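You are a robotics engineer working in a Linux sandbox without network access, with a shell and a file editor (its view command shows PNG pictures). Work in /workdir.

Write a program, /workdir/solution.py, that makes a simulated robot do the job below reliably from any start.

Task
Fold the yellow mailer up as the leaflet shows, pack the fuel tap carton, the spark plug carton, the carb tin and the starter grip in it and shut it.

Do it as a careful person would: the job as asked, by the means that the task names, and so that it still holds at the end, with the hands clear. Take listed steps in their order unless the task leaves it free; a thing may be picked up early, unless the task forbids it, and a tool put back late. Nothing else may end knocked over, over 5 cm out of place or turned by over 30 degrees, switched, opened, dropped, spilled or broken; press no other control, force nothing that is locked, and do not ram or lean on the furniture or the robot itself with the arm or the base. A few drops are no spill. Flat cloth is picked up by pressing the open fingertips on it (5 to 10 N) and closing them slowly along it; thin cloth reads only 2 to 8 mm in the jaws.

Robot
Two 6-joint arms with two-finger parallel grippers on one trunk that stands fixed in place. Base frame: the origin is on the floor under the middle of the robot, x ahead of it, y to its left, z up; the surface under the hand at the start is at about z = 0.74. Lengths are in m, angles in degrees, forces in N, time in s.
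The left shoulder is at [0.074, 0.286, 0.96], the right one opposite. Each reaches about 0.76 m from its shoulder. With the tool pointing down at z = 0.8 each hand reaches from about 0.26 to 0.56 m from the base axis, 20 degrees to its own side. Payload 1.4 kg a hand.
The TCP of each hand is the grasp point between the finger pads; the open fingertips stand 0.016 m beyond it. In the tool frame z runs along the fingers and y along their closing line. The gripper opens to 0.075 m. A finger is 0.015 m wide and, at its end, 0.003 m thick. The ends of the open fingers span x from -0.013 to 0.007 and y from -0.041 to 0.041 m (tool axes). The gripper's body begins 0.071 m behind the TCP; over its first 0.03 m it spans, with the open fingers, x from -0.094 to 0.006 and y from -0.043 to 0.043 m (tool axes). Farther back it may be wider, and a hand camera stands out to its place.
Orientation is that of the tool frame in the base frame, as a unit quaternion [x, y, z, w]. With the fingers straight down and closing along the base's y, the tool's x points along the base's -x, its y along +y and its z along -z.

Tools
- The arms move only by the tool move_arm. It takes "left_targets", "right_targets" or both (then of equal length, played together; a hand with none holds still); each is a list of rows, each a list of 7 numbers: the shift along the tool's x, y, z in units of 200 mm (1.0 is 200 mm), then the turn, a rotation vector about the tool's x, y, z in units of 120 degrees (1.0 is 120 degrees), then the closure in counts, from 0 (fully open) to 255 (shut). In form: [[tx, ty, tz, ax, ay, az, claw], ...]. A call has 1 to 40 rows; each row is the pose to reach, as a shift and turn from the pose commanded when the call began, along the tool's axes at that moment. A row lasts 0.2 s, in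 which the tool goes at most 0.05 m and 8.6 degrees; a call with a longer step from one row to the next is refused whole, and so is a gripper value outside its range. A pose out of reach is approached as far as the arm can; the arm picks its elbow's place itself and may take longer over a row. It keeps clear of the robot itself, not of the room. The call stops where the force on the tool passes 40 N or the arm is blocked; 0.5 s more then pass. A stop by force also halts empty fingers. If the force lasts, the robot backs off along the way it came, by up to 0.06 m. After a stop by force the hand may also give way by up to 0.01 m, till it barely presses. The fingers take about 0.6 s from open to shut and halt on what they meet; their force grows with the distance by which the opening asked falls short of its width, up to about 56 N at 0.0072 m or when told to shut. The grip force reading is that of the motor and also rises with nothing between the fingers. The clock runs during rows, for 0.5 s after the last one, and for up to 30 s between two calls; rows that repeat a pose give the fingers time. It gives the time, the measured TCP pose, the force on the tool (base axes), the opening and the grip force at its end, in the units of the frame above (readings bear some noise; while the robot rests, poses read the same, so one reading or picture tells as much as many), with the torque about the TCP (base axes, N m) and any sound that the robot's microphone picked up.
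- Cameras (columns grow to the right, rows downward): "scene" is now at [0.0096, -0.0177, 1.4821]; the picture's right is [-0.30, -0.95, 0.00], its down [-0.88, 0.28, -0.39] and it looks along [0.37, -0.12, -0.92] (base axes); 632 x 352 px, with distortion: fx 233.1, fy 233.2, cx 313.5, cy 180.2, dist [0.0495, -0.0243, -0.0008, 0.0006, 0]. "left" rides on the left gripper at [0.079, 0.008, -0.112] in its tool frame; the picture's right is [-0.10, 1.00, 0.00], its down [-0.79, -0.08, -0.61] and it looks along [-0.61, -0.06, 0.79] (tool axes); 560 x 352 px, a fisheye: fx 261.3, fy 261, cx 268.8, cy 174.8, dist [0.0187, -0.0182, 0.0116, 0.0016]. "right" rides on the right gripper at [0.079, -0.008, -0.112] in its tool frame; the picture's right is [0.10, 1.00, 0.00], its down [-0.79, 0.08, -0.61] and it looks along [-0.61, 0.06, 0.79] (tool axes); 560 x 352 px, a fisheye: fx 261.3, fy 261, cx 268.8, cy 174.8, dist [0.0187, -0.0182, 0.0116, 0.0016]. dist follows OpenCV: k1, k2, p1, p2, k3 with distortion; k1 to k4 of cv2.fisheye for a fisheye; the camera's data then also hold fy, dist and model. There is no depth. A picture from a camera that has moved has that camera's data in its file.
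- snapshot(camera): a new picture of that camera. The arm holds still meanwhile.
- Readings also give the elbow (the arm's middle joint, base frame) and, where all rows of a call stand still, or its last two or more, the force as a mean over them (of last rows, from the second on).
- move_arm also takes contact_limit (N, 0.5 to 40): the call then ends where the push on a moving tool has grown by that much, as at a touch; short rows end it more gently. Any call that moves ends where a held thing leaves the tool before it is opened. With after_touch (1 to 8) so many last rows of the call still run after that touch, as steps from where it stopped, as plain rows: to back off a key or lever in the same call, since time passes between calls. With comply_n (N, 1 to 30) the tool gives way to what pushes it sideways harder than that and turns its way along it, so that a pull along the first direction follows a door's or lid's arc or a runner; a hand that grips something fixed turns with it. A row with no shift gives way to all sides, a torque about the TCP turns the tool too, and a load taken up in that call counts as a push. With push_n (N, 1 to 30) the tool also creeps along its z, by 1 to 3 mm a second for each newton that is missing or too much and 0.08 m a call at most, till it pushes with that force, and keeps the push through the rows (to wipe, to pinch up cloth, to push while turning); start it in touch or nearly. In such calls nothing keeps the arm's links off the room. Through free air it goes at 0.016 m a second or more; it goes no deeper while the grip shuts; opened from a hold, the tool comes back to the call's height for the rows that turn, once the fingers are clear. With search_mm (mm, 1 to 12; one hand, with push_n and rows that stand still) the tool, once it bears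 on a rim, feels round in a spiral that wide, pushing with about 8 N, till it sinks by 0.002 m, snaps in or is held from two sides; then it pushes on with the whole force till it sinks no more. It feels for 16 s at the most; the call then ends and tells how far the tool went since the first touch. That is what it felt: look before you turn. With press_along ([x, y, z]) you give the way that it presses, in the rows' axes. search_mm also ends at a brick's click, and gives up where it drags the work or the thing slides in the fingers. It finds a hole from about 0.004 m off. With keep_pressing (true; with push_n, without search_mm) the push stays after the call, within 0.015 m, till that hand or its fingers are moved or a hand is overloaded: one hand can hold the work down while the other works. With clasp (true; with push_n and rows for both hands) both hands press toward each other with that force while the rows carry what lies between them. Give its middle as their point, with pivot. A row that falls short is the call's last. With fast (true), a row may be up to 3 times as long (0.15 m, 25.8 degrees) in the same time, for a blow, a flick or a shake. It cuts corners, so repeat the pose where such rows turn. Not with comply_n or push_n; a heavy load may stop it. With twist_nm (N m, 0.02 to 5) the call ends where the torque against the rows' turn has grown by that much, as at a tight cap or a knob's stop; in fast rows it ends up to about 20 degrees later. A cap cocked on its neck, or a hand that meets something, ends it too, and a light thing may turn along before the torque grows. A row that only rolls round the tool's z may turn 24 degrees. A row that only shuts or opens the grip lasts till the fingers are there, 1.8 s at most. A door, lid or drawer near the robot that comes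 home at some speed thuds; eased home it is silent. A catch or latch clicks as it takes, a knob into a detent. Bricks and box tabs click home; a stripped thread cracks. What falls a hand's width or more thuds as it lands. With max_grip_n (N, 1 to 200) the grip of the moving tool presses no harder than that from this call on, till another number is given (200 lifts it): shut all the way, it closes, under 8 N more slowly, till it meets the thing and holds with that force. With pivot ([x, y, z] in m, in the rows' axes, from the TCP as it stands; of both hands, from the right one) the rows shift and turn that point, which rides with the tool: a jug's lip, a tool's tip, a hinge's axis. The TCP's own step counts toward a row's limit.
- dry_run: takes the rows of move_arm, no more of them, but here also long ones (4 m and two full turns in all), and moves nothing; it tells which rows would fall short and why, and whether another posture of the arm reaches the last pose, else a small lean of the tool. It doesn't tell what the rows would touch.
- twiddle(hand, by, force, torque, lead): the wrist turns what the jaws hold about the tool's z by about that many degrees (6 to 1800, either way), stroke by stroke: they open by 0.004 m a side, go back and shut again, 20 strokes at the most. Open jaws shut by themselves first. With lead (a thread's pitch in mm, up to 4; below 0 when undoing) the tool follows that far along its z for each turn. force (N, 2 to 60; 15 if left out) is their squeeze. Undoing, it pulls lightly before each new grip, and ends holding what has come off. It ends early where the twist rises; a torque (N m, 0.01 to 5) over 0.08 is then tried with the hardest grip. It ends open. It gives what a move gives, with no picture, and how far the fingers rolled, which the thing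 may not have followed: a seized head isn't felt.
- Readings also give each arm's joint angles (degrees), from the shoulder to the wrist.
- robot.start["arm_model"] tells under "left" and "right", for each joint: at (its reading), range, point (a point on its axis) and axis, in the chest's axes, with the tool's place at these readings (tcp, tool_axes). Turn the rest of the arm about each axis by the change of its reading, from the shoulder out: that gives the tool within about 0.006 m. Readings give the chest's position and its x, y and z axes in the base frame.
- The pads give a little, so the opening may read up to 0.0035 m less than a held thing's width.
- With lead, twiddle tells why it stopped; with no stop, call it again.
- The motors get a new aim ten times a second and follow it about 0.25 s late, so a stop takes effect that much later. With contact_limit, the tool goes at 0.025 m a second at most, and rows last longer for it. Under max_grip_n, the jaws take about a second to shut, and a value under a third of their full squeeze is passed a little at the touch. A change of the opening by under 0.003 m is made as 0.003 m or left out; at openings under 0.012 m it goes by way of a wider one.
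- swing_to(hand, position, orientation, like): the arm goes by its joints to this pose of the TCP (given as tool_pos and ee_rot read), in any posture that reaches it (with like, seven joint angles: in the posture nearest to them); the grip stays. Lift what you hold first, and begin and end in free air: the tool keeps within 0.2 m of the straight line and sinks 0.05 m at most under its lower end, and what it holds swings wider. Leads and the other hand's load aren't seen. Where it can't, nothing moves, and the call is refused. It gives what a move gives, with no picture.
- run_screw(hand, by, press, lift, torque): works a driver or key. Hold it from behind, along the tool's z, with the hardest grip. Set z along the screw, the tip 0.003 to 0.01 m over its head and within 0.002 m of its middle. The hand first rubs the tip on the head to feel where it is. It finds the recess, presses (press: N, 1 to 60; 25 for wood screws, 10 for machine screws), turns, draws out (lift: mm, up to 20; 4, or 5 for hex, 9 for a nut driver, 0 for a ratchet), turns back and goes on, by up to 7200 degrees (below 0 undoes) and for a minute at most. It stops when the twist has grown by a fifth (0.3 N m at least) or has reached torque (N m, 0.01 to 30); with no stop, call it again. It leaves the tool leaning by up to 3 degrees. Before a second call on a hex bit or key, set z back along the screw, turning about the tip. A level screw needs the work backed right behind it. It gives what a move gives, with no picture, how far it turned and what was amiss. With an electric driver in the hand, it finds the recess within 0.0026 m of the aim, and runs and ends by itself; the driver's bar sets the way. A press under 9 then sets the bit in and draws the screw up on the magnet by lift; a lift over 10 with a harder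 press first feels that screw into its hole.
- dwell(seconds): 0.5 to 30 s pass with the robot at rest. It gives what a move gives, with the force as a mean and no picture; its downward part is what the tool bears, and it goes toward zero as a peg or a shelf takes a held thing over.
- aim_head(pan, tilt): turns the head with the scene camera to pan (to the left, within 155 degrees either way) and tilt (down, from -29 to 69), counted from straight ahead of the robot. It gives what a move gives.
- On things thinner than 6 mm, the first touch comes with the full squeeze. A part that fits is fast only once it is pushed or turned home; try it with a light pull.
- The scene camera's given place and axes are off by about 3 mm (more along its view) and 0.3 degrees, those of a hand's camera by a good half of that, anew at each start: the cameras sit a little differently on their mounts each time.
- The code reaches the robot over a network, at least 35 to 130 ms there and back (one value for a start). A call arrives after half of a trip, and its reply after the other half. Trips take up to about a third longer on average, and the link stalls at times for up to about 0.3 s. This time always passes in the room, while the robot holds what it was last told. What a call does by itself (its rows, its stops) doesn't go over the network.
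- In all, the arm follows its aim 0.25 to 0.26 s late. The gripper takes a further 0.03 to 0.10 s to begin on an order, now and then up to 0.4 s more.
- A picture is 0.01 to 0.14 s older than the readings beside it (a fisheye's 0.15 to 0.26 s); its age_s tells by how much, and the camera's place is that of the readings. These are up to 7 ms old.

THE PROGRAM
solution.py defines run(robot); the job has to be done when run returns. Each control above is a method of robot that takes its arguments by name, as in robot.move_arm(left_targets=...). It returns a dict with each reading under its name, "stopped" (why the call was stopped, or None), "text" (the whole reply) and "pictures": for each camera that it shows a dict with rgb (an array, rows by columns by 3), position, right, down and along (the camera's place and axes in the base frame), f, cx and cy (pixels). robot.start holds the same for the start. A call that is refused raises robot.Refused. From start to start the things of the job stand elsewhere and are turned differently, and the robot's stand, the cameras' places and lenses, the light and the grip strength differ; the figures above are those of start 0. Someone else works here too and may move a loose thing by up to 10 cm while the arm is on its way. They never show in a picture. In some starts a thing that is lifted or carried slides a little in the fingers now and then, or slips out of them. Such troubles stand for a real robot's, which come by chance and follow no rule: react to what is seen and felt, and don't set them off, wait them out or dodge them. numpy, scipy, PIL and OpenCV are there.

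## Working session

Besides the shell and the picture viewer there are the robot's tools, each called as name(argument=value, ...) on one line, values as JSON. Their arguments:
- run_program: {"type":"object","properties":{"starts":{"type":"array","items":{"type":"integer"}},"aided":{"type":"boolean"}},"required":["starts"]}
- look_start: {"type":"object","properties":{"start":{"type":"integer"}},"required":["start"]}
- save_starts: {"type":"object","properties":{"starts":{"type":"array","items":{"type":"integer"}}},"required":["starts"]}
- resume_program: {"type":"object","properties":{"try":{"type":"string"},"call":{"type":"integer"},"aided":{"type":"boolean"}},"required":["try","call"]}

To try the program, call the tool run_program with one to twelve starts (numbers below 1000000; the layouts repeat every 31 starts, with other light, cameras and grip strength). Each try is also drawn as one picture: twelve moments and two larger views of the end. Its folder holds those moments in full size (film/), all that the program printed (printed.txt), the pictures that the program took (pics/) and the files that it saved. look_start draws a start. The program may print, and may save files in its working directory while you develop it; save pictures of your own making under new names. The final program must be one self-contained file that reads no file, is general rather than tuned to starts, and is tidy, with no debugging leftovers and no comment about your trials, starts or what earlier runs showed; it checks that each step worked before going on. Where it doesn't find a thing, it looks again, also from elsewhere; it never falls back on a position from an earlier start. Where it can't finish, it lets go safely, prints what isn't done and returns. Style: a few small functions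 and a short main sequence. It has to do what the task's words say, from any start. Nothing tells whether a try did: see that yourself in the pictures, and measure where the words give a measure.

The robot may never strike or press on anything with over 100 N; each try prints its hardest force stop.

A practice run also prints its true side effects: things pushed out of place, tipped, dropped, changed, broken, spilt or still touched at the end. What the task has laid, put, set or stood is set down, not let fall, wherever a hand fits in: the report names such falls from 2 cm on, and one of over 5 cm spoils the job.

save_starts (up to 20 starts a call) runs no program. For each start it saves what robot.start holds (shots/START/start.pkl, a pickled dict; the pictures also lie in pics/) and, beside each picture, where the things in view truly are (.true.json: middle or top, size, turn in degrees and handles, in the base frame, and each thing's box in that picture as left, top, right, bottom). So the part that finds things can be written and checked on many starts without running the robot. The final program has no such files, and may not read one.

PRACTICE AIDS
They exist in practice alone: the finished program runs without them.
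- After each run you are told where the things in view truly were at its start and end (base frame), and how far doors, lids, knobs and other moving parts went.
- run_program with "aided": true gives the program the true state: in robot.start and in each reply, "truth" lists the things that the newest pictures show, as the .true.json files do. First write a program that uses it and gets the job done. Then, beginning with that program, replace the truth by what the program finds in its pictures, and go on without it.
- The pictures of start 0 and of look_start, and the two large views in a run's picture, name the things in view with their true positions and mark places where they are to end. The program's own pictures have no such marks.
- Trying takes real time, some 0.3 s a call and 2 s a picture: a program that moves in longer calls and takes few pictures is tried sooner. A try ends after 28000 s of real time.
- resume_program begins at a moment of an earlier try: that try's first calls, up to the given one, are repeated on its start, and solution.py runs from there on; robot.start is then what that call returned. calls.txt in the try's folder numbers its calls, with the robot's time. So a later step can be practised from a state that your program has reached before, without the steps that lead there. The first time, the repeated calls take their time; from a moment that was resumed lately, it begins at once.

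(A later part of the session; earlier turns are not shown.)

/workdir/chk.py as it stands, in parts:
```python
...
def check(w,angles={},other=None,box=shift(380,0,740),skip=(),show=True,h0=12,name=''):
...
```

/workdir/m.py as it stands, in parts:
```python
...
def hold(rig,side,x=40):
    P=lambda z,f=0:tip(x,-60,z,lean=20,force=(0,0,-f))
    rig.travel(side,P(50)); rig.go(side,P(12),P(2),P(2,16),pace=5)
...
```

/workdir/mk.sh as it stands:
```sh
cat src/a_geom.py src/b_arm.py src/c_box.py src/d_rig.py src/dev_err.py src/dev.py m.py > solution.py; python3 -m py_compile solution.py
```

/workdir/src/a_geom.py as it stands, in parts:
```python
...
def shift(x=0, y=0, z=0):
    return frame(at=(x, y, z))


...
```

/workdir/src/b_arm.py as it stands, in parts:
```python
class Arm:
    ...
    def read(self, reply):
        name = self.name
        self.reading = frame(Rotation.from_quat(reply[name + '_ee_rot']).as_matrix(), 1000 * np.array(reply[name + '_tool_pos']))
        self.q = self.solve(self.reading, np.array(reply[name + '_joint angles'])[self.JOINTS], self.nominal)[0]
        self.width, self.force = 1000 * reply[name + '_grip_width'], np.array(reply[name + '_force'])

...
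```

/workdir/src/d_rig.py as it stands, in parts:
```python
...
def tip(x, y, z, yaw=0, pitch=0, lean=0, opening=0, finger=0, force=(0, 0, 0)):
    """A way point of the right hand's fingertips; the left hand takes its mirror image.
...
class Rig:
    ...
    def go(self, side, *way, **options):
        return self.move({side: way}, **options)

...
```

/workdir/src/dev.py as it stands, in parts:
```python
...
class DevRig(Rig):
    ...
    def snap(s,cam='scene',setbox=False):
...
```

```bash
cd /workdir && cat src/a_geom.py src/b_arm.py src/c_box.py src/d_rig.py
```

```text
from collections import namedtuple

import cv2
import numpy as np
from scipy import ndimage
from scipy.spatial.transform import Rotation

# Lengths are in mm and angles in degrees; a pose is a 4x4 matrix.
EX, EY, EZ = np.eye(3)
SIDE = {'left': 1, 'right': -1}


def unit(v):
    v = np.asarray(v, float)
    return v / (np.linalg.norm(v, axis=-1, keepdims=True) + 1e-12)


def frame(rot=np.eye(3), at=(0, 0, 0)):
    pose = np.eye(4)
    pose[:3, :3], pose[:3, 3] = rot, at
    return pose


def shift(x=0, y=0, z=0):
    return frame(at=(x, y, z))


def turn(axis, angle, about=(0, 0, 0)):
    rot = cv2.Rodrigues(np.asarray(axis, float) * np.radians(angle))[0]
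    return frame(rot, about - rot @ np.asarray(about, float))


def inv(pose):
    return frame(pose[:3, :3].T, -pose[:3, :3].T @ pose[:3, 3])


def apply(pose, points):
    return np.asarray(points, float) @ pose[:3, :3].T + pose[:3, 3]


def rotvec(rot):
    return Rotation.from_matrix(rot).as_rotvec(degrees=True)


def gap(a, b):
    """Shift and turn (a rotation vector) that take pose a to pose b."""
    return np.r_[b[:3, 3] - a[:3, 3], rotvec(b[:3, :3] @ a[:3, :3].T)]


def nudge(pose, step):
    return frame(turn(step[3:], 1)[:3, :3] @ pose[:3, :3], pose[:3, 3] + step[:3])


def twist(axis, about, at):
    """What one degree about an axis does to a pose at a point."""
    return np.r_[np.radians(np.cross(axis, at - about)), axis]


class Arm:
    """One arm's kinematics, and a model of how its true pose differs from its readings."""
    JOINTS = [0, 1, 3, 4, 5, 6]
    MIDDLE = np.array([30, 40, 90, 40, 90, 0])
    # Expected size of: joint offsets, joint gains, sag per N m, base tilt, base shift, camera shift, camera turn.
    SPREAD = np.r_[0.7, 1.5, 1.5, 4, 1.5, 1.5, [0.5] * 6, 0.1, 0.15, 0.6, 0.6, 0.5, 1, 12, 4, 4, [1.5] * 3, [0.25] * 3]

    def __init__(self, start, name):
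        model, chest = start['arm_model'][name], np.array(start['chest position'])
        self.name, self.side = name, SIDE[name]
        self.at, self.range, self.axes = (np.array(model[k])[self.JOINTS] for k in ('at', 'range', 'axis'))
        self.axes = unit(self.axes)
        self.points = 1000 * (np.array(model['point'])[self.JOINTS] + chest)
        self.home = frame(Rotation.from_matrix(np.transpose(model['tool_axes'])).as_matrix(), 1000 * (model['tcp'] + chest))
        self.error = np.zeros(len(self.SPREAD))
        self.read(start)
        self.set_aim((self.q, np.zeros(3), self.width))
        self.mount = inv(self.reading) @ camera_pose(start['pictures'][name])

    def read(self, reply):
        name = self.name
        self.reading = frame(Rotation.from_quat(reply[name + '_ee_rot']).as_matrix(), 1000 * np.array(reply[name + '_tool_pos']))
        self.q = self.solve(self.reading, np.array(reply[name + '_joint angles'])[self.JOINTS], self.nominal)[0]
        self.width, self.force = 1000 * reply[name + '_grip_width'], np.array(reply[name + '_force'])

    def nominal(self, q):
        """The tool's pose at these joint angles, with each joint's place and axis."""
        pose, points, axes = np.eye(4), [], []
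        for point, axis, angle in zip(self.points, self.axes, q - self.at):
            points.append(apply(pose, point))
            axes.append(pose[:3, :3] @ axis)
            pose = pose @ turn(axis, angle, point)
        return pose @ self.home, np.array(points), np.array(axes)

    def joint_terms(self, q):
        """How each offset, gain and sag coefficient enters the joint angles."""
        tool, points, axes = self.nominal(q)
        masses = np.array([1.4, 1.0, 0.8, 0.7])
        centres = np.array([points[1:3].mean(0), points[2:4].mean(0), points[3::2].mean(0), apply(tool, [0, 0, -110])])
        torque = [np.cross(masses[i:] @ (centres[i:] - points[i + 1]), -0.0098 * EZ) @ axes[i + 1] for i in range(4)]
        return np.c_[np.eye(6), np.diag((q - self.MIDDLE) / 57), np.eye(6)[:, 1:5] * torque]

    def actual(self, q):
        """Like nominal, for where the arm truly is at these readings."""
        error = self.error
        tool, points, axes = self.nominal(q + self.joint_terms(q) @ error[:16])
        base = shift(*error[18:21]) @ turn([*error[16:18], 0], 1, self.points[0])
        return base @ tool, apply(base, points), axes @ base[:3, :3].T

    def camera(self, q):
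        """The hand camera's true pose, and its change with each term of the error."""
        tool, points, axes = self.actual(q)
        pose = tool @ self.mount @ nudge(np.eye(4), self.error[21:])
        at, rot = pose[:3, 3], pose[:3, :3]
        joints = np.array([twist(a, p, at) for a, p in zip(axes, points)]).T
        return pose, np.c_[joints @ self.joint_terms(q), twist(EX, points[0], at), twist(EY, points[0], at),
                           np.eye(6)[:, :3], np.kron(np.eye(2), rot)]

    def solve(self, pose, q, forward):
        """Joint angles near q that give this pose, and by how much they miss it."""
        weight = np.array([1, 1, 1, 3, 3, 3])
        for _ in range(40):
            tool, points, axes = forward(q)
            miss = gap(tool, pose) * weight
            if np.linalg.norm(miss) < 0.03:
                break
            jac = np.c_[np.radians(np.cross(axes, tool[:3, 3] - points)), axes].T * weight[:, None]
            step = jac.T @ np.linalg.solve(jac @ jac.T + 0.01 * np.eye(6), miss)
            q = np.clip(q + step * min(1, 25 / np.abs(step).max()), *self.range.T)
        return q, np.linalg.norm(miss)

    def tips(self, q):
        return self.actual(q)[0] @ shift(z=16)

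    def reach(self, tips, q):
        """Joint angles near q that truly bring the fingertips to this pose."""
        q, miss = self.solve(tips @ shift(z=-16), q, self.actual)
        if miss > 1:
            raise Trouble(f'the {self.name} hand cannot reach {tips[:3, 3].round()}')
        return q

    def pressing(self, q, force):
        """The pose to command so that the soft joints push with this force at q."""
        tool, points, axes = self.actual(q)
        torque = np.cross(axes, apply(tool, [0, 0, 16]) - points) @ force / 1000
        return self.nominal(q + np.degrees(torque / STIFFNESS))[0]

    def set_aim(self, aim):
        self.aim, self.command = aim, self.pressing(*aim[:2])

    def targets(self, aims):
        """The rows of move_arm for these aims."""
        steps = [(inv(self.command) @ self.pressing(q, force), opening) for q, force, opening in aims]
        return [np.r_[step[:3, 3] / 200, rotvec(step[:3, :3]) / 120, np.clip(255 - 3.4 * opening, 0, 255)].tolist()
                for step, opening in steps]

    # Balls (x, y, z, radius) that outline a finger, half of the hand, the wrist and the forearm.
    BALLS = [np.array(b, float) for b in (
        [(8, 5, 14, 4), (4, 14, -5, 5), (8, 17, -36, 9), (-27, 13, -23, 6), (-62, 26, -53, 8), (4, 22, -64, 11), (-93, 19, -72, 9)],
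        [(-88, 29, -97, 9), (-6, 44, -91, 8), (-50, 36, -110, 12), (-43, 0, -140, 28), (-44, 0, -175, 33),
         (104, 6, -120, 9), (90, 6, -136, 11), (80, 8, -112, 10), (48, 0, -108, 11)],
        [(73, -12, -3, 24), (68, -12, 32, 23), (2, 16, 56, 34), (9, -17, 54, 36), (-64, 6, -5, 26)],
        [(-20, 0, 13, 44), (18, 0, 50, 35), (12, 0, 100, 37), (20, 0, 150, 35), (20, 0, 200, 35)])]

    def outline(self, joints, opening):
        """Balls that outline the hand, wrist and forearm, from the result of nominal or actual."""
        tool, points, axes = joints
        wrist, mirror = apply(tool, [-44, 0, -166]), np.diag([1, -1, 1, 1])
        back, fore = unit(points[3] - wrist), unit(points[2] - points[3])
        finger = shift(0, opening / 2)
        frames = [(tool @ finger, 0), (tool @ mirror @ finger, 0), (tool, 1), (tool @ mirror, 1),
                  (frame(np.c_[axes[4], axes[3], back], wrist), 2), (frame(np.c_[np.cross(axes[3], fore), axes[3], fore], points[3]), 3)]
        return np.vstack([np.c_[apply(f, self.BALLS[i][:, :3]), self.BALLS[i][:, 3]] for f, i in frames])


def apart(a, b):
    """The clearance between two sets of balls."""
    return (np.linalg.norm(a[:, None, :3] - b[:, :3], axis=2) - a[:, 3:] - b[:, 3]).min()


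def off_stand(balls):
    """The clearance between balls and the beam that the arms stand on."""
    return (np.hypot(np.maximum(balls[:, 0] - 152, 0), balls[:, 2] - np.clip(balls[:, 2], 797, 863)) - balls[:, 3]).min()


def camera_pose(picture):
    axes = np.transpose([picture[k] for k in ('right', 'down', 'along')])
    return frame(Rotation.from_matrix(axes).as_matrix(), 1000 * np.asarray(picture['position']))


def mirrored(points):
    return [(x, -y) for x, y in points[::-1]]


def blank_panels():
    """Each panel's parent, a point on its crease, the way it extends from there, and its outline, in the flat blank.

    The blank's x runs from the front wall to the lid and its y to the left; side is 1 (left) or -1 (right).
    """
    def whole(half):
        return half + mirrored(half)

    panels = {'base': (None, None, None, whole([(66.5, 108.2), (-66.5, 108.2)])),
              'front': ('base', (-66.5, 0), -EX, whole([(-66.5, 104.9), (-129.5, 104.9), (-129.5, 12), (-121, 8.5), (-117.5, 0.1)])),
              'back': ('base', (66.5, 0), EX, whole([(129.5, 104.9), (66.5, 104.9)])),
              'lid': ('back', (129.5, 0), EX, whole([(259.5, 97.4), (129.5, 97.4)])),
              'tuck': ('lid', (259.5, 0), EX, whole([(316.5, 74.5), (311.2, 87.2), (298.5, 92.5), (259.5, 92.5)]))}
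    ear = [(126, 104.9), (126, 143), (110, 167.2), (74, 167.2), (70, 163), (70, 104.9)]
    inner = [(63.5, 178.1), (60.5, 238.3), (-60.5, 238.3), (-63.5, 178.1)]
    wing = [(255, 97.4), (235, 151.5), (183, 151.5), (150, 128), (135, 110), (131, 97.4)]
    for side in (1, -1):
        for name, parent, crease, outline in (
                ('front ear', 'front', 104.9, [(-x, y) for x, y in ear[::-1]]), ('back ear', 'back', 104.9, ear),
                ('outer', 'base', 108.2, [(67, 108.2), (67, 171.2), (-67, 171.2), (-67, 108.2)]),
                ('top', ('outer', side), 171.2, [(65, 171.2), (65, 178.1), (-65, 178.1), (-65, 171.2)]),
                ('inner', ('top', side), 178.1, inner), ('wing', 'lid', 97.4, wing)):
            panels[name, side] = (parent, (0, side * crease), side * EY, outline if side > 0 else mirrored(outline))
    return panels


PANELS = blank_panels()


def panel_poses(angles):
    """Where each panel of the flat blank goes when the creases stand at these angles."""
    poses = {'base': np.eye(4)}
    for name, (parent, crease, way, _) in list(PANELS.items())[1:]:
        poses[name] = poses[parent] @ turn(np.cross(way, EZ), angles.get(name, 0), (*crease, 1.5))
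    return poses


MIRROR = np.diag([1., -1, 1, 1])
STIFFNESS = np.array([80, 80, 80, 10, 10, 10])
TABLE = shift(z=740)
Tip = namedtuple('Tip', 'pose opening force')


def tip(x, y, z, yaw=0, pitch=0, lean=0, opening=0, finger=0, force=(0, 0, 0)):
    """A way point of the right hand's fingertips; the left hand takes its mirror image.

    Pitch points the fingers away from the camera's side, lean towards +y. With finger (-1 or 1) the place is that of
    one open finger. Force (N) is what the tips are to push with.
    """
    pose = shift(x, y, z) @ turn(EZ, yaw) @ turn(EX, lean) @ turn(EY, 180 - pitch) @ shift(0, -finger * opening / 2)
    return Tip(pose, opening, np.array(force, float))


class Trouble(Exception):
    """A step did not work."""


class Rig:
    """Moves the two arms through way points."""

    def __init__(self, robot):
        self.robot = robot
        self.arms = {side: Arm(robot.start, name) for name, side in SIDE.items()}
        self.box = TABLE
        self.angles = {}

    def place(self, side, point, base):
        """A way point in the robot's frame."""
        if side > 0:
            point = Tip(MIRROR @ point.pose @ MIRROR, point.opening, point.force * [1, -1, 1])
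        return Tip(base @ point.pose, point.opening, base[:3, :3] @ point.force)

    def plan(self, ways, pace, straight):
        """For each row, each arm's joint angles, force and opening."""
        last = {side: self.arms[side].aim for side in ways}
        rows = []
        for points in zip(*ways.values()):
            goals = dict(zip(ways, points))
            ends = {side: self.arms[side].reach(goals[side].pose, last[side][0]) for side in ways}
            starts = {side: self.arms[side].tips(last[side][0]) for side in ways}
            count = 1
            for side, goal in goals.items():
                step = gap(starts[side], goal.pose)
                count = max(count, np.linalg.norm(step[:3]) / pace, np.linalg.norm(step[3:]) / min(6, pace),
                            np.abs(ends[side] - last[side][0]).max() / 6, np.linalg.norm(goal.force - last[side][1]) * 4 / pace)
            for share in np.linspace(0, 1, int(np.ceil(count)) + 1)[1:]:
                row = {}
                for side, goal in goals.items():
                    q, force, opening = (a + (b - a) * share for a, b in zip(last[side], (ends[side], goal.force, goal.opening)))
                    if straight:
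                        q = self.arms[side].reach(nudge(starts[side], gap(starts[side], goal.pose) * share), q)
                    row[side] = q, force, opening
                rows.append(row)
            last = rows[-1]
        return rows

    def play(self, rows, **options):
        """Sends the rows; tells whether they ran to their end."""
        for first in range(0, len(rows), 40):
            part = rows[first:first + 40]
            targets = {self.arms[side].name + '_targets': self.arms[side].targets([row[side] for row in part]) for side in part[0]}
            reply = self.reply = self.robot.move_arm(**targets, **options)
            for side, arm in self.arms.items():
                arm.read(reply)
                if side in part[0]:
                    arm.set_aim((arm.q, np.zeros(3), arm.width) if reply['stopped'] else part[-1][side])
            if reply['stopped']:
                return False
        return True

    def move(self, ways, pace=8, base=None, straight=True, **options):
        """Takes the hands (a dict by side) through their way points, at pace mm a row."""
        base = self.box if base is None else base
        ways = {side: [self.place(side, point, base) for point in way] for side, way in ways.items()}
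        return self.play(self.plan(ways, pace, straight), **options)

    def go(self, side, *way, **options):
        return self.move({side: way}, **options)

    def travel(self, side, *way, **options):
        return self.move({side: way}, pace=30, straight=False, **options)

    def where(self, side):
        """The fingertips' place in the box's frame, mirrored for the left hand."""
        arm = self.arms[side]
        return (inv(self.box) @ arm.tips(arm.q))[:3, 3] * [1, -side, 1]
```

```bash
cd /workdir && cat src/dev.py m.py dev_err.py 2>/dev/null; cat src/dev_err.py 2>/dev/null; cat lg.sh; cat mont.py
```

```text
import pickle,glob,os
_LOG=open('log.txt','w')
def log(*a): print(*a,file=_LOG,flush=True)
np.set_printoptions(precision=1,suppress=True,linewidth=200)
TN={'front wall':'front','back wall':'back','lid':'lid','tuck flap':'tuck'}
for _n,_s in SIDE.items():
    for _a,_b in (('front ear','front ear'),('back ear','back ear'),('outer wall','outer'),('wall top','top'),('inner wall','inner'),('lid wing','wing')): TN[_n+' '+_a]=(_b,_s)
def sh(n): return n if isinstance(n,str) else 'LR'[n[1]<0]+{'front ear':'Fe','back ear':'Be'}.get(n[0],n[0][0])
class Count:
    def __init__(s,r,n=0): s.r=r; s.n=n; s.start=r.start; s.Refused=r.Refused; s.t=0
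    def __getattr__(s,k):
        def f(**kw):
            s.n+=1; r=getattr(s.r,k)(**kw); s.t=r.get('time',s.t)
            for l in r.get('text','').split('\n'):
                if any(w in l for w in ('click','thud','crack','out of reach','as far as')): log('   TEXT',l[-150:])
            return r
        return f
def true_state(truth):
    T={t['name'][14:]:t for t in truth if t['name'].startswith('yellow mailer')}
    ang={TN[n]:t['now'] for n,t in T.items() if n in TN}
    box=None
    if '' in T: t=T['']; box=shift(1000*t['centre'][0],1000*t['centre'][1],740)@turn(EZ,t['yaw']+90)
    return box,ang,T
class DevRig(Rig):
    quiet=False; npic=0
    def move(s,ways,**kw):
        ok=Rig.move(s,ways,**kw)
        if not ok: log('STOP',s.reply['stopped'][:90])
        if kw.get('straight',True) and not s.quiet:
            for side,w in ways.items():
                a=s.arms[side]; T=s.place(side,w[-1],s.box if kw.get('base') is None else kw['base']).pose; m=[1,-side,1]
                log(s.robot.n,'LR'[side<0],w[-1].pose[:3,3].round(),'e',(a.tips(a.q)-T)[:3,3]@s.box[:3,:3]*m,'F',a.force@s.box[:3,:3]*m,'w',round(a.width,1))
        return ok
    def play(s,rows,**kw):
        near=np.array([999.,999])
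        for row in rows:
            O=[a.outline(a.nominal(row.get(k,a.aim)[0]),row.get(k,a.aim)[2]) for k,a in s.arms.items()]
            near=np.minimum(near,(apart(*O),min(map(off_stand,O))))
        if near.min()<20: log('   near',near)
        return Rig.play(s,rows,**kw)
    def snap(s,cam='scene',setbox=False):
        cam={1:'left',-1:'right'}.get(cam,cam)
        r=s.robot.snapshot(camera=cam); box,ang,T=true_state(r['truth']); o=''; s.truth=r['truth']
        if box is not None:
            B=inv(s.box)@box; e=np.r_[B[:2,3],1000*T['']['centre'][2]-741,rotvec(B[:3,:3])[2],T['']['tilt']]
            if np.abs(e).max()>1.4: o=f'box{e.round()}'
            if setbox: s.box=box
        s.angles.update(ang)
        log(f'  pic{s.npic}',o,*[f"{sh(n)}={round(a)}" for n,a in ang.items() if abs(a)>0.7 and (n not in s.said or abs(s.said[n]-a)>1.5)],*[f"{sh(n)}=0" for n,a in ang.items() if abs(a)<=0.7 and abs(s.said.get(n,0))>2]); s.npic+=1
        s.said.update({n:a for n,a in ang.items() if abs(s.said.get(n,99)-a)>1.5})
        PICS.append(dict(cam=cam,pic=r['pictures'][cam],truth=r['truth'],q={k:a.q for k,a in s.arms.items()},w={k:a.width for k,a in s.arms.items()},box=s.box,angles=dict(s.angles)))
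        return r
PICS=[]
def dev_run(robot,stages,start=20):
    "stages: list of functions; state is saved after each so that resume_program can go on"
    if 'arm_model' in robot.start and robot.start['time']<0.01:
        rig=DevRig(Count(robot)); first=0; rig.said={}
        for a in rig.arms.values(): a.error=np.array(ERR[start][a.name])
        rig.box=true_state(robot.start['truth'])[0]
    else:
        S=[s for f in sorted(glob.glob('/workdir/runs/*/states.pkl')) for s in pickle.load(open(f,'rb')) if abs(s['t']-robot.start['time'])<0.02][-1]
        rig=DevRig.__new__(DevRig); rig.__dict__.update(S['rig']); rig.robot=Count(robot,S['n']); first=S['stage']; rig.arms={}; rig.npic=0
        for k,d in S['arms'].items(): rig.arms[k]=a=Arm.__new__(Arm); a.__dict__.update(d)
    states=[]
    try:
        for i,f in list(enumerate(stages))[first:]:
            f(rig); r=rig.robot.dwell(seconds=0.5)
            log(f'== stage {i} {f.__name__} done at call {rig.robot.n}')
            states.append(pickle.loads(pickle.dumps(dict(t=r['time'],n=rig.robot.n,stage=i+1,rig={k:v for k,v in rig.__dict__.items() if k not in('robot','arms','reply')},arms={k:a.__dict__ for k,a in rig.arms.items()}))))
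    except Trouble as e: log('TROUBLE',e)
    finally:
        pickle.dump(states,open('states.pkl','wb')); pickle.dump(PICS,open('pics.pkl','wb'))
HOME=tip(290,-300,150,opening=0)
def home(rig,side): rig.travel(side,HOME,base=TABLE)
def up(rig,side,h=80):
    a=rig.arms[side]; T=a.tips(a.aim[0]); rig.play(rig.plan({side:[Tip(T,a.aim[2],np.zeros(3)),Tip(shift(z=h)@T,a.aim[2],np.zeros(3))]},15,True))
def slide(rig,goal):
    P=lambda z,f=(0,0,0):tip(20,-135,z,force=f)
    rig.move({s:[P(50)] for s in (1,-1)},pace=30,straight=False)
    rig.move({s:[P(12),P(3),P(3,(0,0,-6))] for s in (1,-1)},pace=4)
    ways={1:[],-1:[]}; g=gap(rig.box,goal)
    for s in ways:
        pts=[rig.place(s,P(3),nudge(rig.box,g*k/4)) for k in range(5)]
        d=unit(pts[-1].pose[:3,3]-pts[0].pose[:3,3])
        ways[s]=[Tip(p.pose,0,3*d-6*EZ) for p in pts]
    rig.play(rig.plan(ways,6,True)); rig.box=goal
    rig.move({s:[P(3,(0,0,-4)),P(3),P(50)] for s in (1,-1)},pace=5)
    rig.snap('left',True)
def s_slide(rig):
    slide(rig,shift(320,0,740))
def hold(rig,side,x=40):
    P=lambda z,f=0:tip(x,-60,z,lean=20,force=(0,0,-f))
    rig.travel(side,P(50)); rig.go(side,P(12),P(2),P(2,16),pace=5)
def bend_ear(rig,side,end):
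    def P(y,z,f=(0,0,0)): return tip(92*end,y,z,lean=15,opening=30,finger=-1,force=f)
    rig.travel(side,P(-178,40)); rig.go(side,P(-178,10))
    rig.go(side,P(-176,1,(0,0,-4)),P(-176,1,(0,4,-4)),P(-161,1,(0,4,-4)),P(-165,1,(0,4.5,-2)),pace=3)
    way=[]
    for th in (10,20,30,42):
        c,s=np.cos(np.radians(th)),np.sin(np.radians(th)); n=min(1,th/15)
        way.append(P(-104.9-60*c,1.5+60*s,(0,4.5*c+n*s,n*c-4.5*s)))
    rig.go(side,*way,pace=3); rig.snap(side)
    rig.go(side,P(-104.9-60*c,1.5+60*s),P(-190,45),pace=8); rig.snap(side)
def under(rig,side,end,top):
    def P(th,y,lift=0,f=0,r=46,push=0):
        c,s=np.cos(np.radians(th)),np.sin(np.radians(th))
        return tip(end*(66.5+r*c),y,r*s+lift,lean=55,pitch=12 if end>0 else 25,opening=75,finger=-1,force=(-end*f*s,push,f*c))
    rig.travel(side,P(0,-180,40)); rig.go(side,P(0,-180,12)); rig.go(side,P(0,-175,3),pace=3); rig.snap(side)
    rig.go(side,P(0,-130,3),pace=4); rig.snap(side)
    rig.go(side,P(0,-105,4,push=2),pace=3); rig.snap(side)
    rig.go(side,P(0,-95,5,push=4),pace=3); rig.snap(side)
    for th in range(15,top+1,15):
        rig.go(side,P(th,-95,0,min(5,th/5),push=2),pace=4); rig.snap(side)
    rig.go(side,P(top-30,-100,-3),P(top-35,-185,-3),pace=6); rig.snap(side)
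def s_ear(rig):
    hold(rig,-1); bend_ear(rig,1,1)
def s_under(rig): under(rig,1,1,60)
def run(robot): dev_run(robot,[s_slide,s_ear,s_under])
ERR={20: {'left': [-0.363, 1.741, -0.611, 4.836, -0.437, -1.074, -0.197, -0.199, -0.599, -0.525, 0.012, 0.044, -0.039, -0.023, 0.473, 0.313, 0.376, -1.437, 14.412, 0.929, -4.901, 1.42, 0.382, -0.711, -0.086, 0.122, 0.025], 'right': [-0.007, 1.186, -0.145, 2.015, -0.529, 0.012, -0.455, -0.216, -0.285, -0.372, -0.144, -0.128, -0.013, 0.018, 0.169, 0.14, -0.117, -0.658, 7.625, -3.625, 0.203, -0.15, 0.158, -2.165, 0.121, 0.183, 0.157]}, 23: {'left': [-0.454, -0.418, 0.024, -4.423, -1.428, -1.36, -0.53, 0.115, -0.149, -0.242, 0.026, -0.035, 0.006, 0.047, 0.184, 0.109, 0.139, -0.415, -20.188, 2.0, -1.096, 0.161, 0.886, -1.298, -0.012, -0.16, -0.089], 'right': [-0.001, -0.471, 0.784, 0.02, -0.179, -1.172, 0.344, 0.294, -0.211, -0.277, -0.706, 0.029, 0.027, 0.161, 0.356, 0.112, 0.108, -1.197, 4.444, 3.448, -0.814, 0.23, -1.44, 0.582, -0.181, 0.131, 0.045]}}
d=$(ls -d runs/$1* | tail -1); cut -c1-${2:-200} $d/log.txt | awk '/^  pic/{printf " |%s",$0; next}{printf "\n%s",$0}' | tr -s ' ' | sed 's/\. / /g; s/\.\]/]/g; s/\[ /[/g'; echo; tail -5 $d/printed.txt 2>/dev/null
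import sys,cv2,glob,numpy as np,os
# mont.py RUNPREFIX idx... (picture indices in pics/, python slices allowed)  -> v/a.png
def mont(files,cols=3,s=1.0,out='v/a.png',crop=None):
    ims=[]
    for f in files:
        im=cv2.imread(f)
        if 'scene' not in f and '/film/' not in f: im=im[::-1,::-1].copy()
        else:
            im=im[:,36:596].copy() if crop is None else cv2.resize(im[crop[1]:crop[3],crop[0]:crop[2]],(560,352),interpolation=cv2.INTER_CUBIC)
        im=cv2.resize(im,(560,352))
        cv2.putText(im,os.path.basename(f)[:-4],(5,20),0,0.6,(255,0,0),2); ims.append(im)
    while len(ims)%cols: ims.append(np.zeros_like(ims[0]))
    o=np.vstack([np.hstack(ims[i:i+cols]) for i in range(0,len(ims),cols)])
    cv2.imwrite(out,cv2.resize(o,None,fx=s,fy=s,interpolation=cv2.INTER_CUBIC if s>1 else cv2.INTER_AREA))
if __name__=='__main__':
    d=sorted(glob.glob(f'runs/{sys.argv[1]}*'))[-1]; fs=sorted(glob.glob(d+'/pics/*.png'))[3:]
    sel=[]; kw={}
    for a in sys.argv[2:]:
        if '=' in a: k,v=a.split('='); kw[k]=eval(v)
        elif ':' in a: sel+=eval(f'fs[{a}]')
        else: sel.append(fs[int(a)])
    mont(sel,**kw)
```

```bash
cd /workdir && sh lg.sh 024 && python3 mont.py 024 3 4 5 6 7 8 9 10 11 cols=3 && ls runs/024_start20 runs/024_start20/film
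```

```text
2 L [20 -135 3] e [0.2 1.4 -0.6] F [0.1 -0.3 7.3] w 0.0
2 R [20 -135 3] e [0.5 -0.5 -1.4] F [0.7 0.7 5.9] w 0.0
4 L [20 -135 50] e [-1.3 0 -2.2] F [1.3 0.6 -0.8] w 0.0
4 R [20 -135 50] e [-2 -0.7 -2.2] F [0.2 0 -0.5] w 0.0 | pic0 box[14 -11 1 1 0]
== stage 0 s_slide done at call 6
8 R [40 -60 2] e [0.1 -1 -1.2] F [0.1 -0.7 15.1] w 0.0
10 L [92 -164 14] e [1.3 -0 2.2] F [-0.2 0.1 0.9] w 30.4
11 L [92 -151 5] e [1.5 1.5 0.2] F [0.2 -3.9 1.5] w 30.8
12 L [92 -135 46] e [0.8 -1.5 -2.5] F [-2.5 -4.6 2.6] w 30.8 | pic1 LBe=38
14 L [92 -176 49] e [0.7 -0 -1.6] F [0.3 0.3 -0.2] w 30.4 | pic2 LBe=14
== stage 1 s_ear done at call 16
18 L [112 -158 43] e [-0.2 0.2 0.6] F [0.3 0.5 -0.8] w 75.0
19 L [112 -153 34] e [1.5 -0.2 2.6] F [0.6 0.1 0.5] w 75.0 | pic3 
21 L [112 -108 34] e [1.7 -2.4 1.2] F [0.2 0 0.6] w 75.0 | pic4 LBe=23
23 L [112 -83 35] e [-0.2 -2.9 -1.7] F [1.1 -2.4 -0.5] w 75.0 | pic5 LBe=34
25 L [112 -73 36] e [1.1 -8.4 -2.5] F [-0.4 -6.3 1.2] w 75.0 | pic6 LBe=36 back=2
27 L [111 -73 43] e [2.8 -8.2 -6.8] F [1.6 -5 -3.6] w 75.0 | pic7 back=4
29 L [106 -73 54] e [4.7 -6.9 -5.8] F [4.3 -4.7 -7.1] w 75.0 | pic8 box[-0 -1 5 0 3] back=7 Ro=3 RBe=2
31 L [99 -73 63] e [-1.2 -7.3 -9.6] F [4.3 -4.6 -6.1] w 75.0 | pic9 box[-7 -6 8 3 4] LBe=35 Ro=4
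33 L [90 -73 71] e [-10.4 -8 -16.4] F [0.2 -4.2 -3.4] w 75.0 | pic10 box[-16 -13 9 8 5] RBe=4
35 L [108 -163 47] e [0.4 1.4 0.4] F [-1.2 0.1 1.4] w 75.0 | pic11 box[-9 -9 0 5 0] LBe=18 Ro=1 RBe=1 back=0
== stage 2 s_under done at call 37
runs/024_start20:
calls.txt
film
film.png
log.txt
pics
pics.pkl
printed.txt
solution.py
states.pkl

runs/024_start20/film:
00_0s.png
01_7s.png
02_12s.png
03_18s.png
04_24s.png
05_32s.png
06_38s.png
07_44s.png
08_50s.png
09_57s.png
10_63s.png
11_64s.png
```

View /workdir/v/a.png

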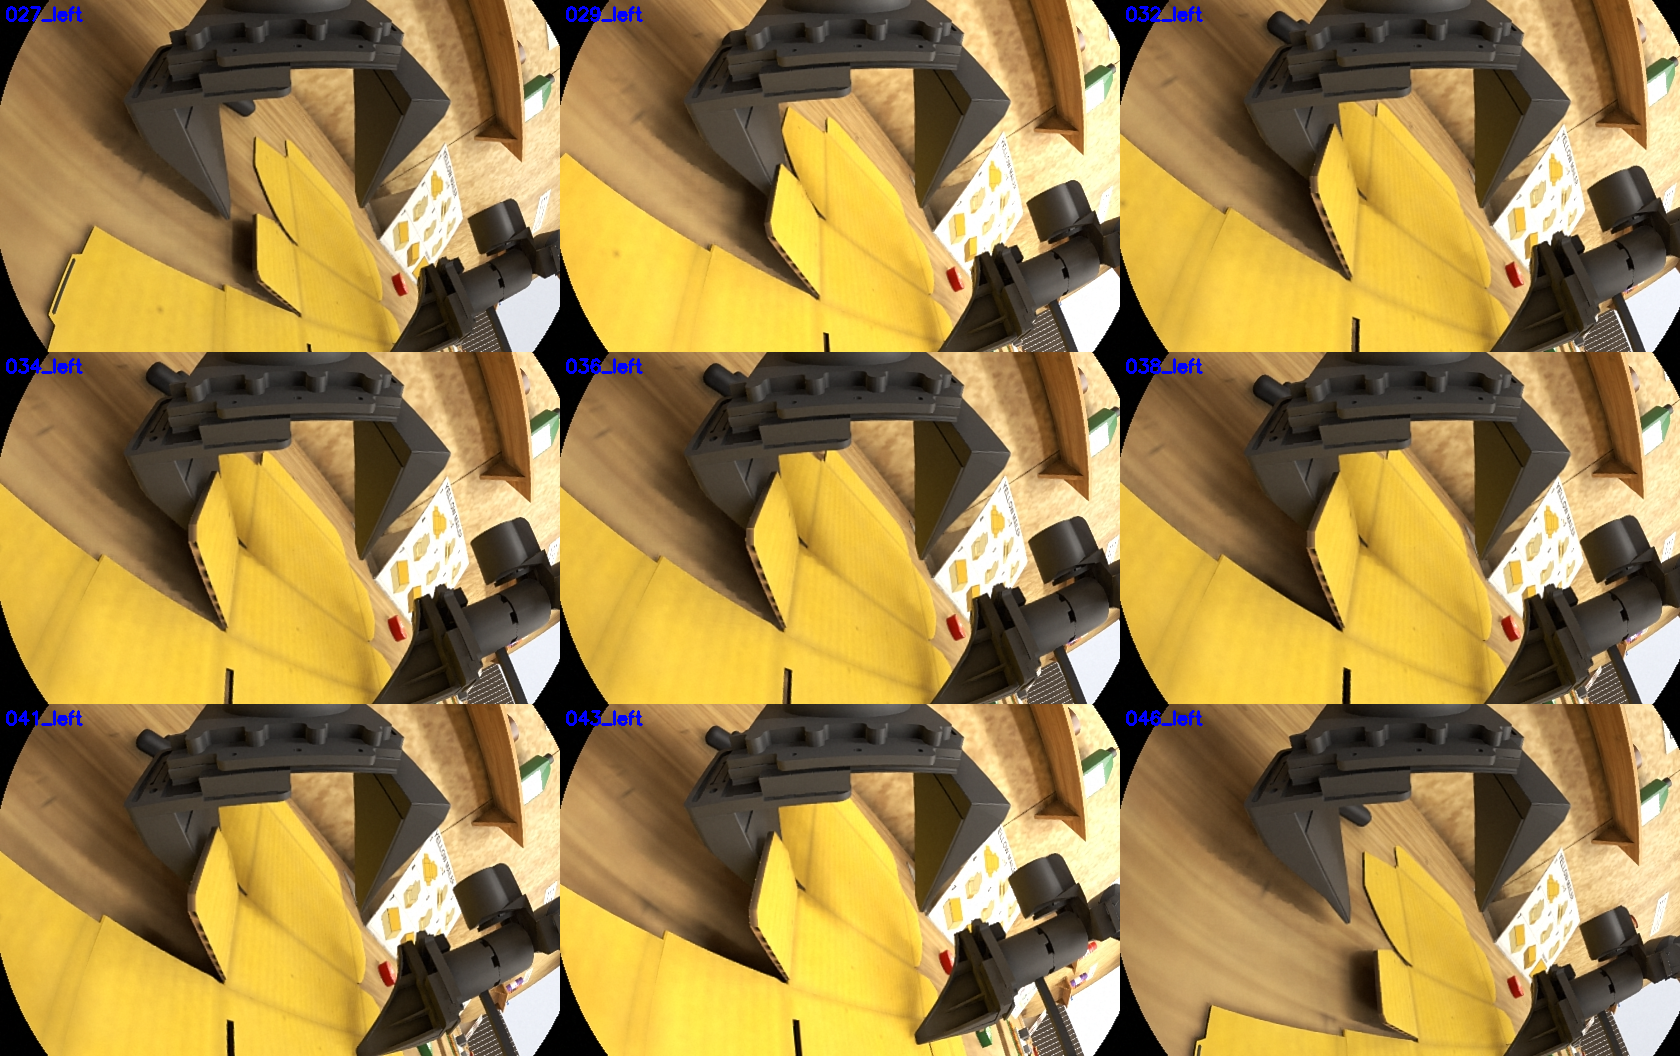

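View /workdir/start0/pics/000_scene.png

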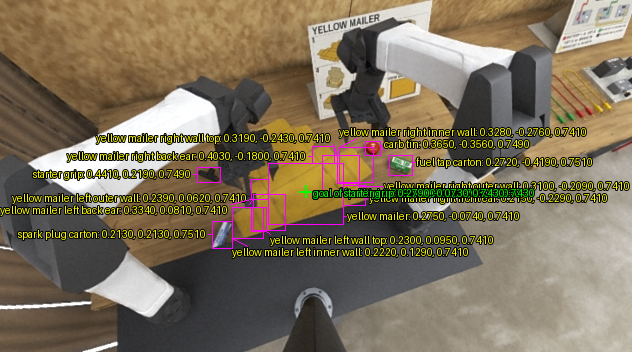

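```bash
cd /workdir && cat chk.py && python3 - <<'E'
import re
s=open('m.py').read()
s=s.replace("P=lambda z,f=0:tip(x,-60,z,lean=20,force=(0,0,-f))","P=lambda z,f=0:tip(x,y,z,lean=25,force=(0,0,-f))").replace("def hold(rig,side,x=40):","def hold(rig,side,x=48,y=55):")
s=s.replace("r=46,push=0","r=52,push=0").replace("min(5,th/5)","min(8,th/3)")
open('m.py','w').write(s)
E
sh mk.sh
```

```text
"offline clearance checker"
import pickle,numpy as np
exec(open('src/a_geom.py').read()+open('src/b_arm.py').read()+open('src/c_box.py').read()+open('src/d_rig.py').read())
np.set_printoptions(precision=0,suppress=True,linewidth=200)
def hand(op,h0=12):
    P=[]
    for h in np.arange(h0,88,6.):
        x0=max(-94,-5-0.84*h-max(0,h-35)*0.6); t=min(23,2.5+0.29*h)
        for x in np.linspace(x0,6,int((6-x0)/7)+2):
            for y in (0,t):
                for s in (1,-1): P.append((x,s*(op/2+y),16-h))
    n=len(P)
    for z in (-71,-86,-101):
        for x in np.linspace(-94,6,12):
            for y in np.linspace(-45,45,10):
                if z==-71 or abs(y)==45 or x in(-94,6): P.append((x,y,z))
    for z in np.arange(-110,-200,-12):
        for a in np.arange(0,6.28,0.4): P.append((-44+34*np.cos(a),34*np.sin(a),z))
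    m=len(P)
    for x in np.arange(10,70,10): P+= [(x,8,-108),(x,-8,-108)]
    for u in (-21,-10,0,10,21):
        for v in (-21,-10,0,10,21):
            for w in (0,-12,-24): P.append(np.array([79,0,-112])+u*np.array([0.79,0,0.61])+v*EY+w*np.array([-0.61,0,0.79]))
    return np.array(P),np.array(['finger']*n+['body']*(m-n)+['cam']*(len(P)-m))
def pdist(P,poly):
    A=np.array(poly,float); B=np.roll(A,-1,0); E=B-A; d=P[:,None,:2]-A
    t=np.clip((d*E).sum(2)/(E*E).sum(1),0,1); de=np.linalg.norm(d-t[...,None]*E,axis=2).min(1)
    cr=((A[:,1]>P[:,1:2])!=(B[:,1]>P[:,1:2]))&(P[:,:1]<A[:,0]+(P[:,1:2]-A[:,1])*E[:,0]/(E[:,1]+1e-12))
    return np.hypot(np.where(cr.sum(1)%2,0,de),P[:,2]-1.5)-1.5
st=pickle.load(open('shots/20/start.pkl','rb')); ARM={h:Arm(st,h) for h in SIDE}
MIR=np.diag([1,-1,1,1.])
def ik(h,T):
    a=ARM[h]; q,m=a.solve(T,a.q,a.nominal); return q,m,np.abs(q[:,None]-a.range).min(1)
def check(w,angles={},other=None,box=shift(380,0,740),skip=(),show=True,h0=12,name=''):
    T,op=w.pose@shift(z=-16),w.opening; P,kind=hand(op,h0); P=apply(T,P); out={}
    for n,pose in panel_poses(angles).items():
        if n in skip: continue
        d=pdist(apply(inv(pose),P),PANELS[n][3]); out[n]=(d.min(),kind[d.argmin()])
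    q,m,lim=ik('right',box@T); O=ARM['right'].outline(ARM['right'].nominal(q),op)
    r=dict(miss=m,lim=lim.min(),stand=off_stand(O),table=(O[14:,2]-O[14:,3]).min()-740,xmax=(O[:,0]+O[:,3]).max())
    if other is not None:
        q2,m2,l2=ik('left',box@MIR@other[0]@MIR@shift(z=-16)); O2=ARM['left'].outline(ARM['left'].nominal(q2),other[1]); r.update(arms=apart(O,O2),miss=max(m,m2),lim=min(lim.min(),l2.min()),stand=min(r['stand'],off_stand(O2)))
    if show: print(name,' '.join(f'{k}={v:.0f}' for k,v in r.items()),'j%d'%lim.argmin(),'|',' '.join(f"{n if isinstance(n,str) else n[0]+'LR'[n[1]<0]}:{d:.0f}{k[0]}" for n,(d,k) in sorted(out.items(),key=lambda t:t[1][0])[:4] if d<25))
    return r,out
```

run_program(starts=[20], aided=true)

```text
start 20: the program ran to its end; ended at 65 s after 37 calls; force stops 0; side effects: kit mailer is still touched; picture: runs/025_start20/film.png
truly, at the start (base frame, m): yellow mailer middle [0.411, -0.061, 0.741], turned -89.0 degrees; fuel tap carton middle [0.423, -0.414, 0.751], turned -45.0 degrees; yellow mailer inside top [0.415, -0.061, 0.743], turned -89.0 degrees; spark plug carton middle [0.306, 0.289, 0.751], turned 96.0 degrees; carb tin middle [0.548, -0.286, 0.749], turned -132.0 degrees; starter grip middle [0.581, 0.199, 0.749], turned 118.0 degrees; yellow mailer left front ear middle [0.312, 0.072, 0.741], turned to -0.0 degrees (shut 90.0, open 0.0); yellow mailer front wall middle [0.313, -0.063, 0.741], turned to 0.0 degrees (shut 90.0, open 0.0); yellow mailer left outer wall middle [0.409, 0.079, 0.741], turned to 0.0 degrees (shut 90.0, open 0.0); yellow mailer left wall top middle [0.408, 0.114, 0.741], turned to 0.0 degrees (shut 90.0, open 0.0); yellow mailer left inner wall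 middle [0.408, 0.148, 0.741], turned to 0.0 degrees (shut 90.0, open 0.0); yellow mailer right front ear middle [0.316, -0.198, 0.741], turned to -0.0 degrees (shut 90.0, open 0.0); yellow mailer right outer wall middle [0.413, -0.201, 0.741], turned to 0.0 degrees (shut 90.0, open 0.0); yellow mailer right wall top middle [0.414, -0.236, 0.741], turned to 0.0 degrees (shut 90.0, open 0.0); yellow mailer left back ear middle [0.506, 0.075, 0.741], turned to 0.0 degrees (shut 90.0, open 0.0); yellow mailer right inner wall middle [0.414, -0.27, 0.741], turned to 0.0 degrees (shut 90.0, open 0.0)
truly, at the end (base frame, m): yellow mailer middle [0.328, -0.015, 0.741], turned -88.0 degrees; fuel tap carton middle [0.423, -0.414, 0.751], turned -45.0 degrees; yellow mailer inside top [0.332, -0.015, 0.743], turned -88.0 degrees; spark plug carton middle [0.306, 0.289, 0.751], turned 96.0 degrees; carb tin middle [0.548, -0.286, 0.749], turned -132.0 degrees; starter grip middle [0.581, 0.199, 0.749], turned 118.0 degrees; yellow mailer left back ear middle [0.42, 0.122, 0.752], turned to 20.4 degrees (shut 90.0, open 0.0); yellow mailer back wall middle [0.427, -0.011, 0.742], turned to 0.4 degrees (shut 90.0, open 0.0); yellow mailer left lid wing middle [0.52, 0.113, 0.742], turned to 0.0 degrees (shut 90.0, open 0.0); yellow mailer left outer wall middle [0.323, 0.125, 0.742], turned to 0.0 degrees (shut 90.0, open 0.0); yellow mailer left wall top middle [0.322, 0.16, 0.742], turned to 0.2 degrees (shut 90.0, open 0.0); yellow mailer left inner wall middle [0.321, 0.194, 0.742], turned to -0.0 degrees (shut 90.0, open 0.0); yellow mailer lid middle [0.523, -0.008, 0.742], turned to -0.5 degrees (shut 90.0, open 0.0); yellow mailer front wall middle [0.231, -0.018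, 0.742], turned to 0.1 degrees (shut 90.0, open 0.0); yellow mailer left front ear middle [0.227, 0.116, 0.742], turned to 0.0 degrees (shut 90.0, open 0.0); yellow mailer right back ear middle [0.43, -0.146, 0.742], turned to 0.0 degrees (shut 90.0, open 0.0)
truly, parts that move: yellow mailer left front ear turns from 90 (shut) to 0 (open) degrees: -0 at the start, -0 to -0 on the way, 0 at the end; yellow mailer front wall turns from 90 (shut) to 0 (open) degrees: 0 at the start, 0 to 0.1 on the way, 0.1 at the end; yellow mailer left outer wall turns from 90 (shut) to 0 (open) degrees: 0 at the start, 0 to 0 on the way, 0 at the end; yellow mailer left wall top turns from 90 (shut) to 0 (open) degrees: 0 at the start, 0 to 0.3 on the way, 0.2 at the end; yellow mailer left inner wall turns from 90 (shut) to 0 (open) degrees: 0 at the start, 0 to 0 on the way, -0 at the end; yellow mailer right front ear turns from 90 (shut) to 0 (open) degrees: -0 at the start, -0 to -0 on the way, 0 at the end; yellow mailer right outer wall turns from 90 (shut) to 0 (open) degrees: 0 at the start, 0 to 0.5 on the way, 0.5 at the end; yellow mailer right wall top turns from 90 (shut) to 0 (open) degrees: 0 at the start, 0 to 0.2 on the way, 0.2 at the end
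```

```bash
cd /workdir && sh lg.sh 025
```

```text
2 L [20 -135 3] e [1 0.9 -0.3] F [0.8 0.6 7.6] w 0.0
2 R [20 -135 3] e [1.2 -0.2 -1.3] F [1 0.9 5.9] w 0.0
4 L [20 -135 50] e [-1.1 0.1 -1.9] F [-1 0.1 -0.4] w 0.0
4 R [20 -135 50] e [-2.7 -0.2 -2.6] F [-0.5 -1.1 -0.6] w 0.0 | pic0 box[13 -11 0 1 0]
== stage 0 s_slide done at call 6
8 R [48 55 2] e [0.5 -2 -1.6] F [0.3 0.2 16.5] w 0.0
10 L [92 -164 14] e [1.2 0.1 2.7] F [-0.5 0.5 0.5] w 30.4
11 L [92 -151 5] e [0.2 0.9 0.2] F [-0.8 -3.2 0.6] w 30.8
12 L [92 -135 46] e [0 -3.2 -4.3] F [0.9 -4 1.2] w 30.8 | pic1 LBe=35
14 L [92 -176 49] e [0.1 0.8 -2 ] F [1.4 0 -0.9] w 30.4 | pic2 LBe=12
== stage 1 s_ear done at call 16
18 L [118 -158 43] e [0.2 0.4 0.7] F [-0.7 -0.4 0.8] w 75.0
19 L [118 -153 34] e [0.9 -0.8 2.6] F [-0.3 -0.5 0.6] w 75.0 | pic3 
 near [10.6 112.1]
21 L [118 -108 34] e [1.9 -2.5 1 ] F [0.3 0 -0.5] w 75.0 | pic4 LBe=23
 near [-6.2 112.1]
23 L [118 -83 35] e [-0.3 -4.1 -1.6] F [-0.4 -3.1 0.4] w 75.0 | pic5 LBe=33
 near [-3.3 112.1]
25 L [118 -73 36] e [0.8 -8.6 -2.5] F [-1 -8.2 2 ] w 75.0 | pic6 LBe=36 back=2
 near [3.4 112.1]
27 L [117 -73 44] e [1.9 -7.5 -6.8] F [-0.3 -4.1 -5.6] w 75.0 | pic7 back=6
 near [4.8 112.1]
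 TEXT left hand out of reach, approached as far as the arm can: row 1 (row 1: the arm would meet the other arm; short by 0.007 m and 1.0 degrees)
29 L [112 -73 57] e [7 -7.5 -19.5] F [1.2 -4.5 -5 ] w 75.0 | pic8 
 near [-0.3 112.1]
31 L [103 -73 67] e [11.8 -6.1 -24.8] F [1.9 -1.9 -5.2] w 75.0 | pic9 LBe=40 back=14
 near [0.5 112.1]
33 L [92 -73 76] e [9.3 -7.5 -33 ] F [6.8 -2.5 -8.2] w 75.0 | pic10 box[-5 -4 0 1 0]
 near [3.1 112.1]
35 L [114 -163 50] e [15.6 -5.7 -17 ] F [-0.5 0.6 0.4] w 75.0 | pic11 box[-5 -4 0 1 0] LBe=20 back=0
== stage 2 s_under done at call 37
```

```bash
cd /workdir && cat > t.py <<'E'
from chk import *
box=shift(330,0,740)
def P(th,y,op=75,r=52,lean=55):
    c,s=np.cos(np.radians(th)),np.sin(np.radians(th))
    return tip(66.5+r*c,y,r*s+3,lean=lean,pitch=12,opening=op,finger=-1)
for op,lean in ((75,55),(45,55),(0,55)):
  for hy,hl,hp,hyaw in ((55,25,0,0),(30,30,0,0),(30,30,20,0),(10,30,0,0),(10,30,20,0),(30,40,10,0),(50,40,20,0),(50,30,25,30),(50,30,25,-30)):
    h=tip(48,hy,2,lean=hl,pitch=hp,yaw=hyaw)
    rs=[check(P(th,-95,op,lean=lean),{'back':th},(h.pose,0),box,show=False)[0] for th in (0,25,50)]
    print(op,(hy,hl,hp,hyaw),[round(r['arms']) for r in rs],'miss',round(rs[0]['miss']),'lim',round(min(r['lim'] for r in rs)),'stand',round(rs[0]['stand']),'table',round(rs[0]['table']))
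E
python3 t.py
```

```text
75 (55, 25, 0, 0) [-5, 4, 10] miss 0 lim 39 stand 113 table 50
75 (30, 30, 0, 0) [20, 23, 38] miss 0 lim 39 stand 113 table 50
75 (30, 30, 20, 0) [41, 34, 33] miss 0 lim 39 stand 73 table 50
75 (10, 30, 0, 0) [40, 42, 52] miss 0 lim 39 stand 113 table 50
75 (10, 30, 20, 0) [57, 52, 51] miss 0 lim 39 stand 73 table 50
75 (30, 40, 10, 0) [41, 40, 46] miss 0 lim 39 stand 91 table 50
75 (50, 40, 20, 0) [35, 30, 31] miss 0 lim 39 stand 73 table 50
75 (50, 30, 25, 30) [19, 11, 8] miss 0 lim 39 stand 103 table 50
75 (50, 30, 25, -30) [51, 43, 36] miss 0 lim 37 stand 61 table 50
45 (55, 25, 0, 0) [18, 8, 14] miss 0 lim 39 stand 113 table 38
45 (30, 30, 0, 0) [45, 38, 41] miss 0 lim 39 stand 113 table 38
45 (30, 30, 20, 0) [60, 54, 46] miss 0 lim 39 stand 73 table 38
45 (10, 30, 0, 0) [63, 57, 60] miss 0 lim 39 stand 113 table 38
45 (10, 30, 20, 0) [75, 72, 66] miss 0 lim 39 stand 73 table 38
45 (30, 40, 10, 0) [59, 57, 56] miss 0 lim 39 stand 91 table 38
45 (50, 40, 20, 0) [52, 48, 41] miss 0 lim 39 stand 73 table 38
45 (50, 30, 25, 30) [39, 28, 13] miss 0 lim 39 stand 103 table 38
45 (50, 30, 25, -30) [59, 57, 47] miss 0 lim 37 stand 61 table 38
0 (55, 25, 0, 0) [55, 44, 35] miss 0 lim 38 stand 113 table 20
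0 (30, 30, 0, 0) [76, 68, 63] miss 0 lim 38 stand 113 table 20
0 (30, 30, 20, 0) [83, 79, 71] miss 0 lim 38 stand 73 table 20
0 (10, 30, 0, 0) [93, 86, 82] miss 0 lim 38 stand 113 table 20
0 (10, 30, 20, 0) [97, 96, 89] miss 0 lim 38 stand 73 table 20
0 (30, 40, 10, 0) [84, 80, 74] miss 0 lim 38 stand 91 table 20
0 (50, 40, 20, 0) [72, 68, 60] miss 0 lim 38 stand 73 table 20
0 (50, 30, 25, 30) [70, 59, 48] miss 0 lim 38 stand 103 table 20
0 (50, 30, 25, -30) [67, 65, 57] miss 0 lim 37 stand 61 table 20
```

```bash
cd /workdir && python3 - <<'E'
s=open('m.py').read()
s=s.replace("tip(x,y,z,lean=25,force=(0,0,-f))","tip(x,y,z,lean=28,pitch=18,yaw=-20,force=(0,0,-f))").replace("x=48,y=55","x=50,y=45")
s=s.replace("opening=75,finger=-1,force=(-end","opening=55,finger=-1,force=(-end")
s=s.replace("rig.go(side,P(0,-175,3),pace=3); rig.snap(side)","rig.go(side,P(0,-175,3),pace=3)").replace("rig.go(side,P(0,-130,3),pace=4); rig.snap(side)","rig.go(side,P(0,-130,3),pace=4)").replace("push=2),pace=3); rig.snap(side)\n    rig.go(side,P(0,-95","push=2),pace=3)\n    rig.go(side,P(0,-95")
open('m.py','w').write(s)
E
sh mk.sh
```

```text
(no output)
```

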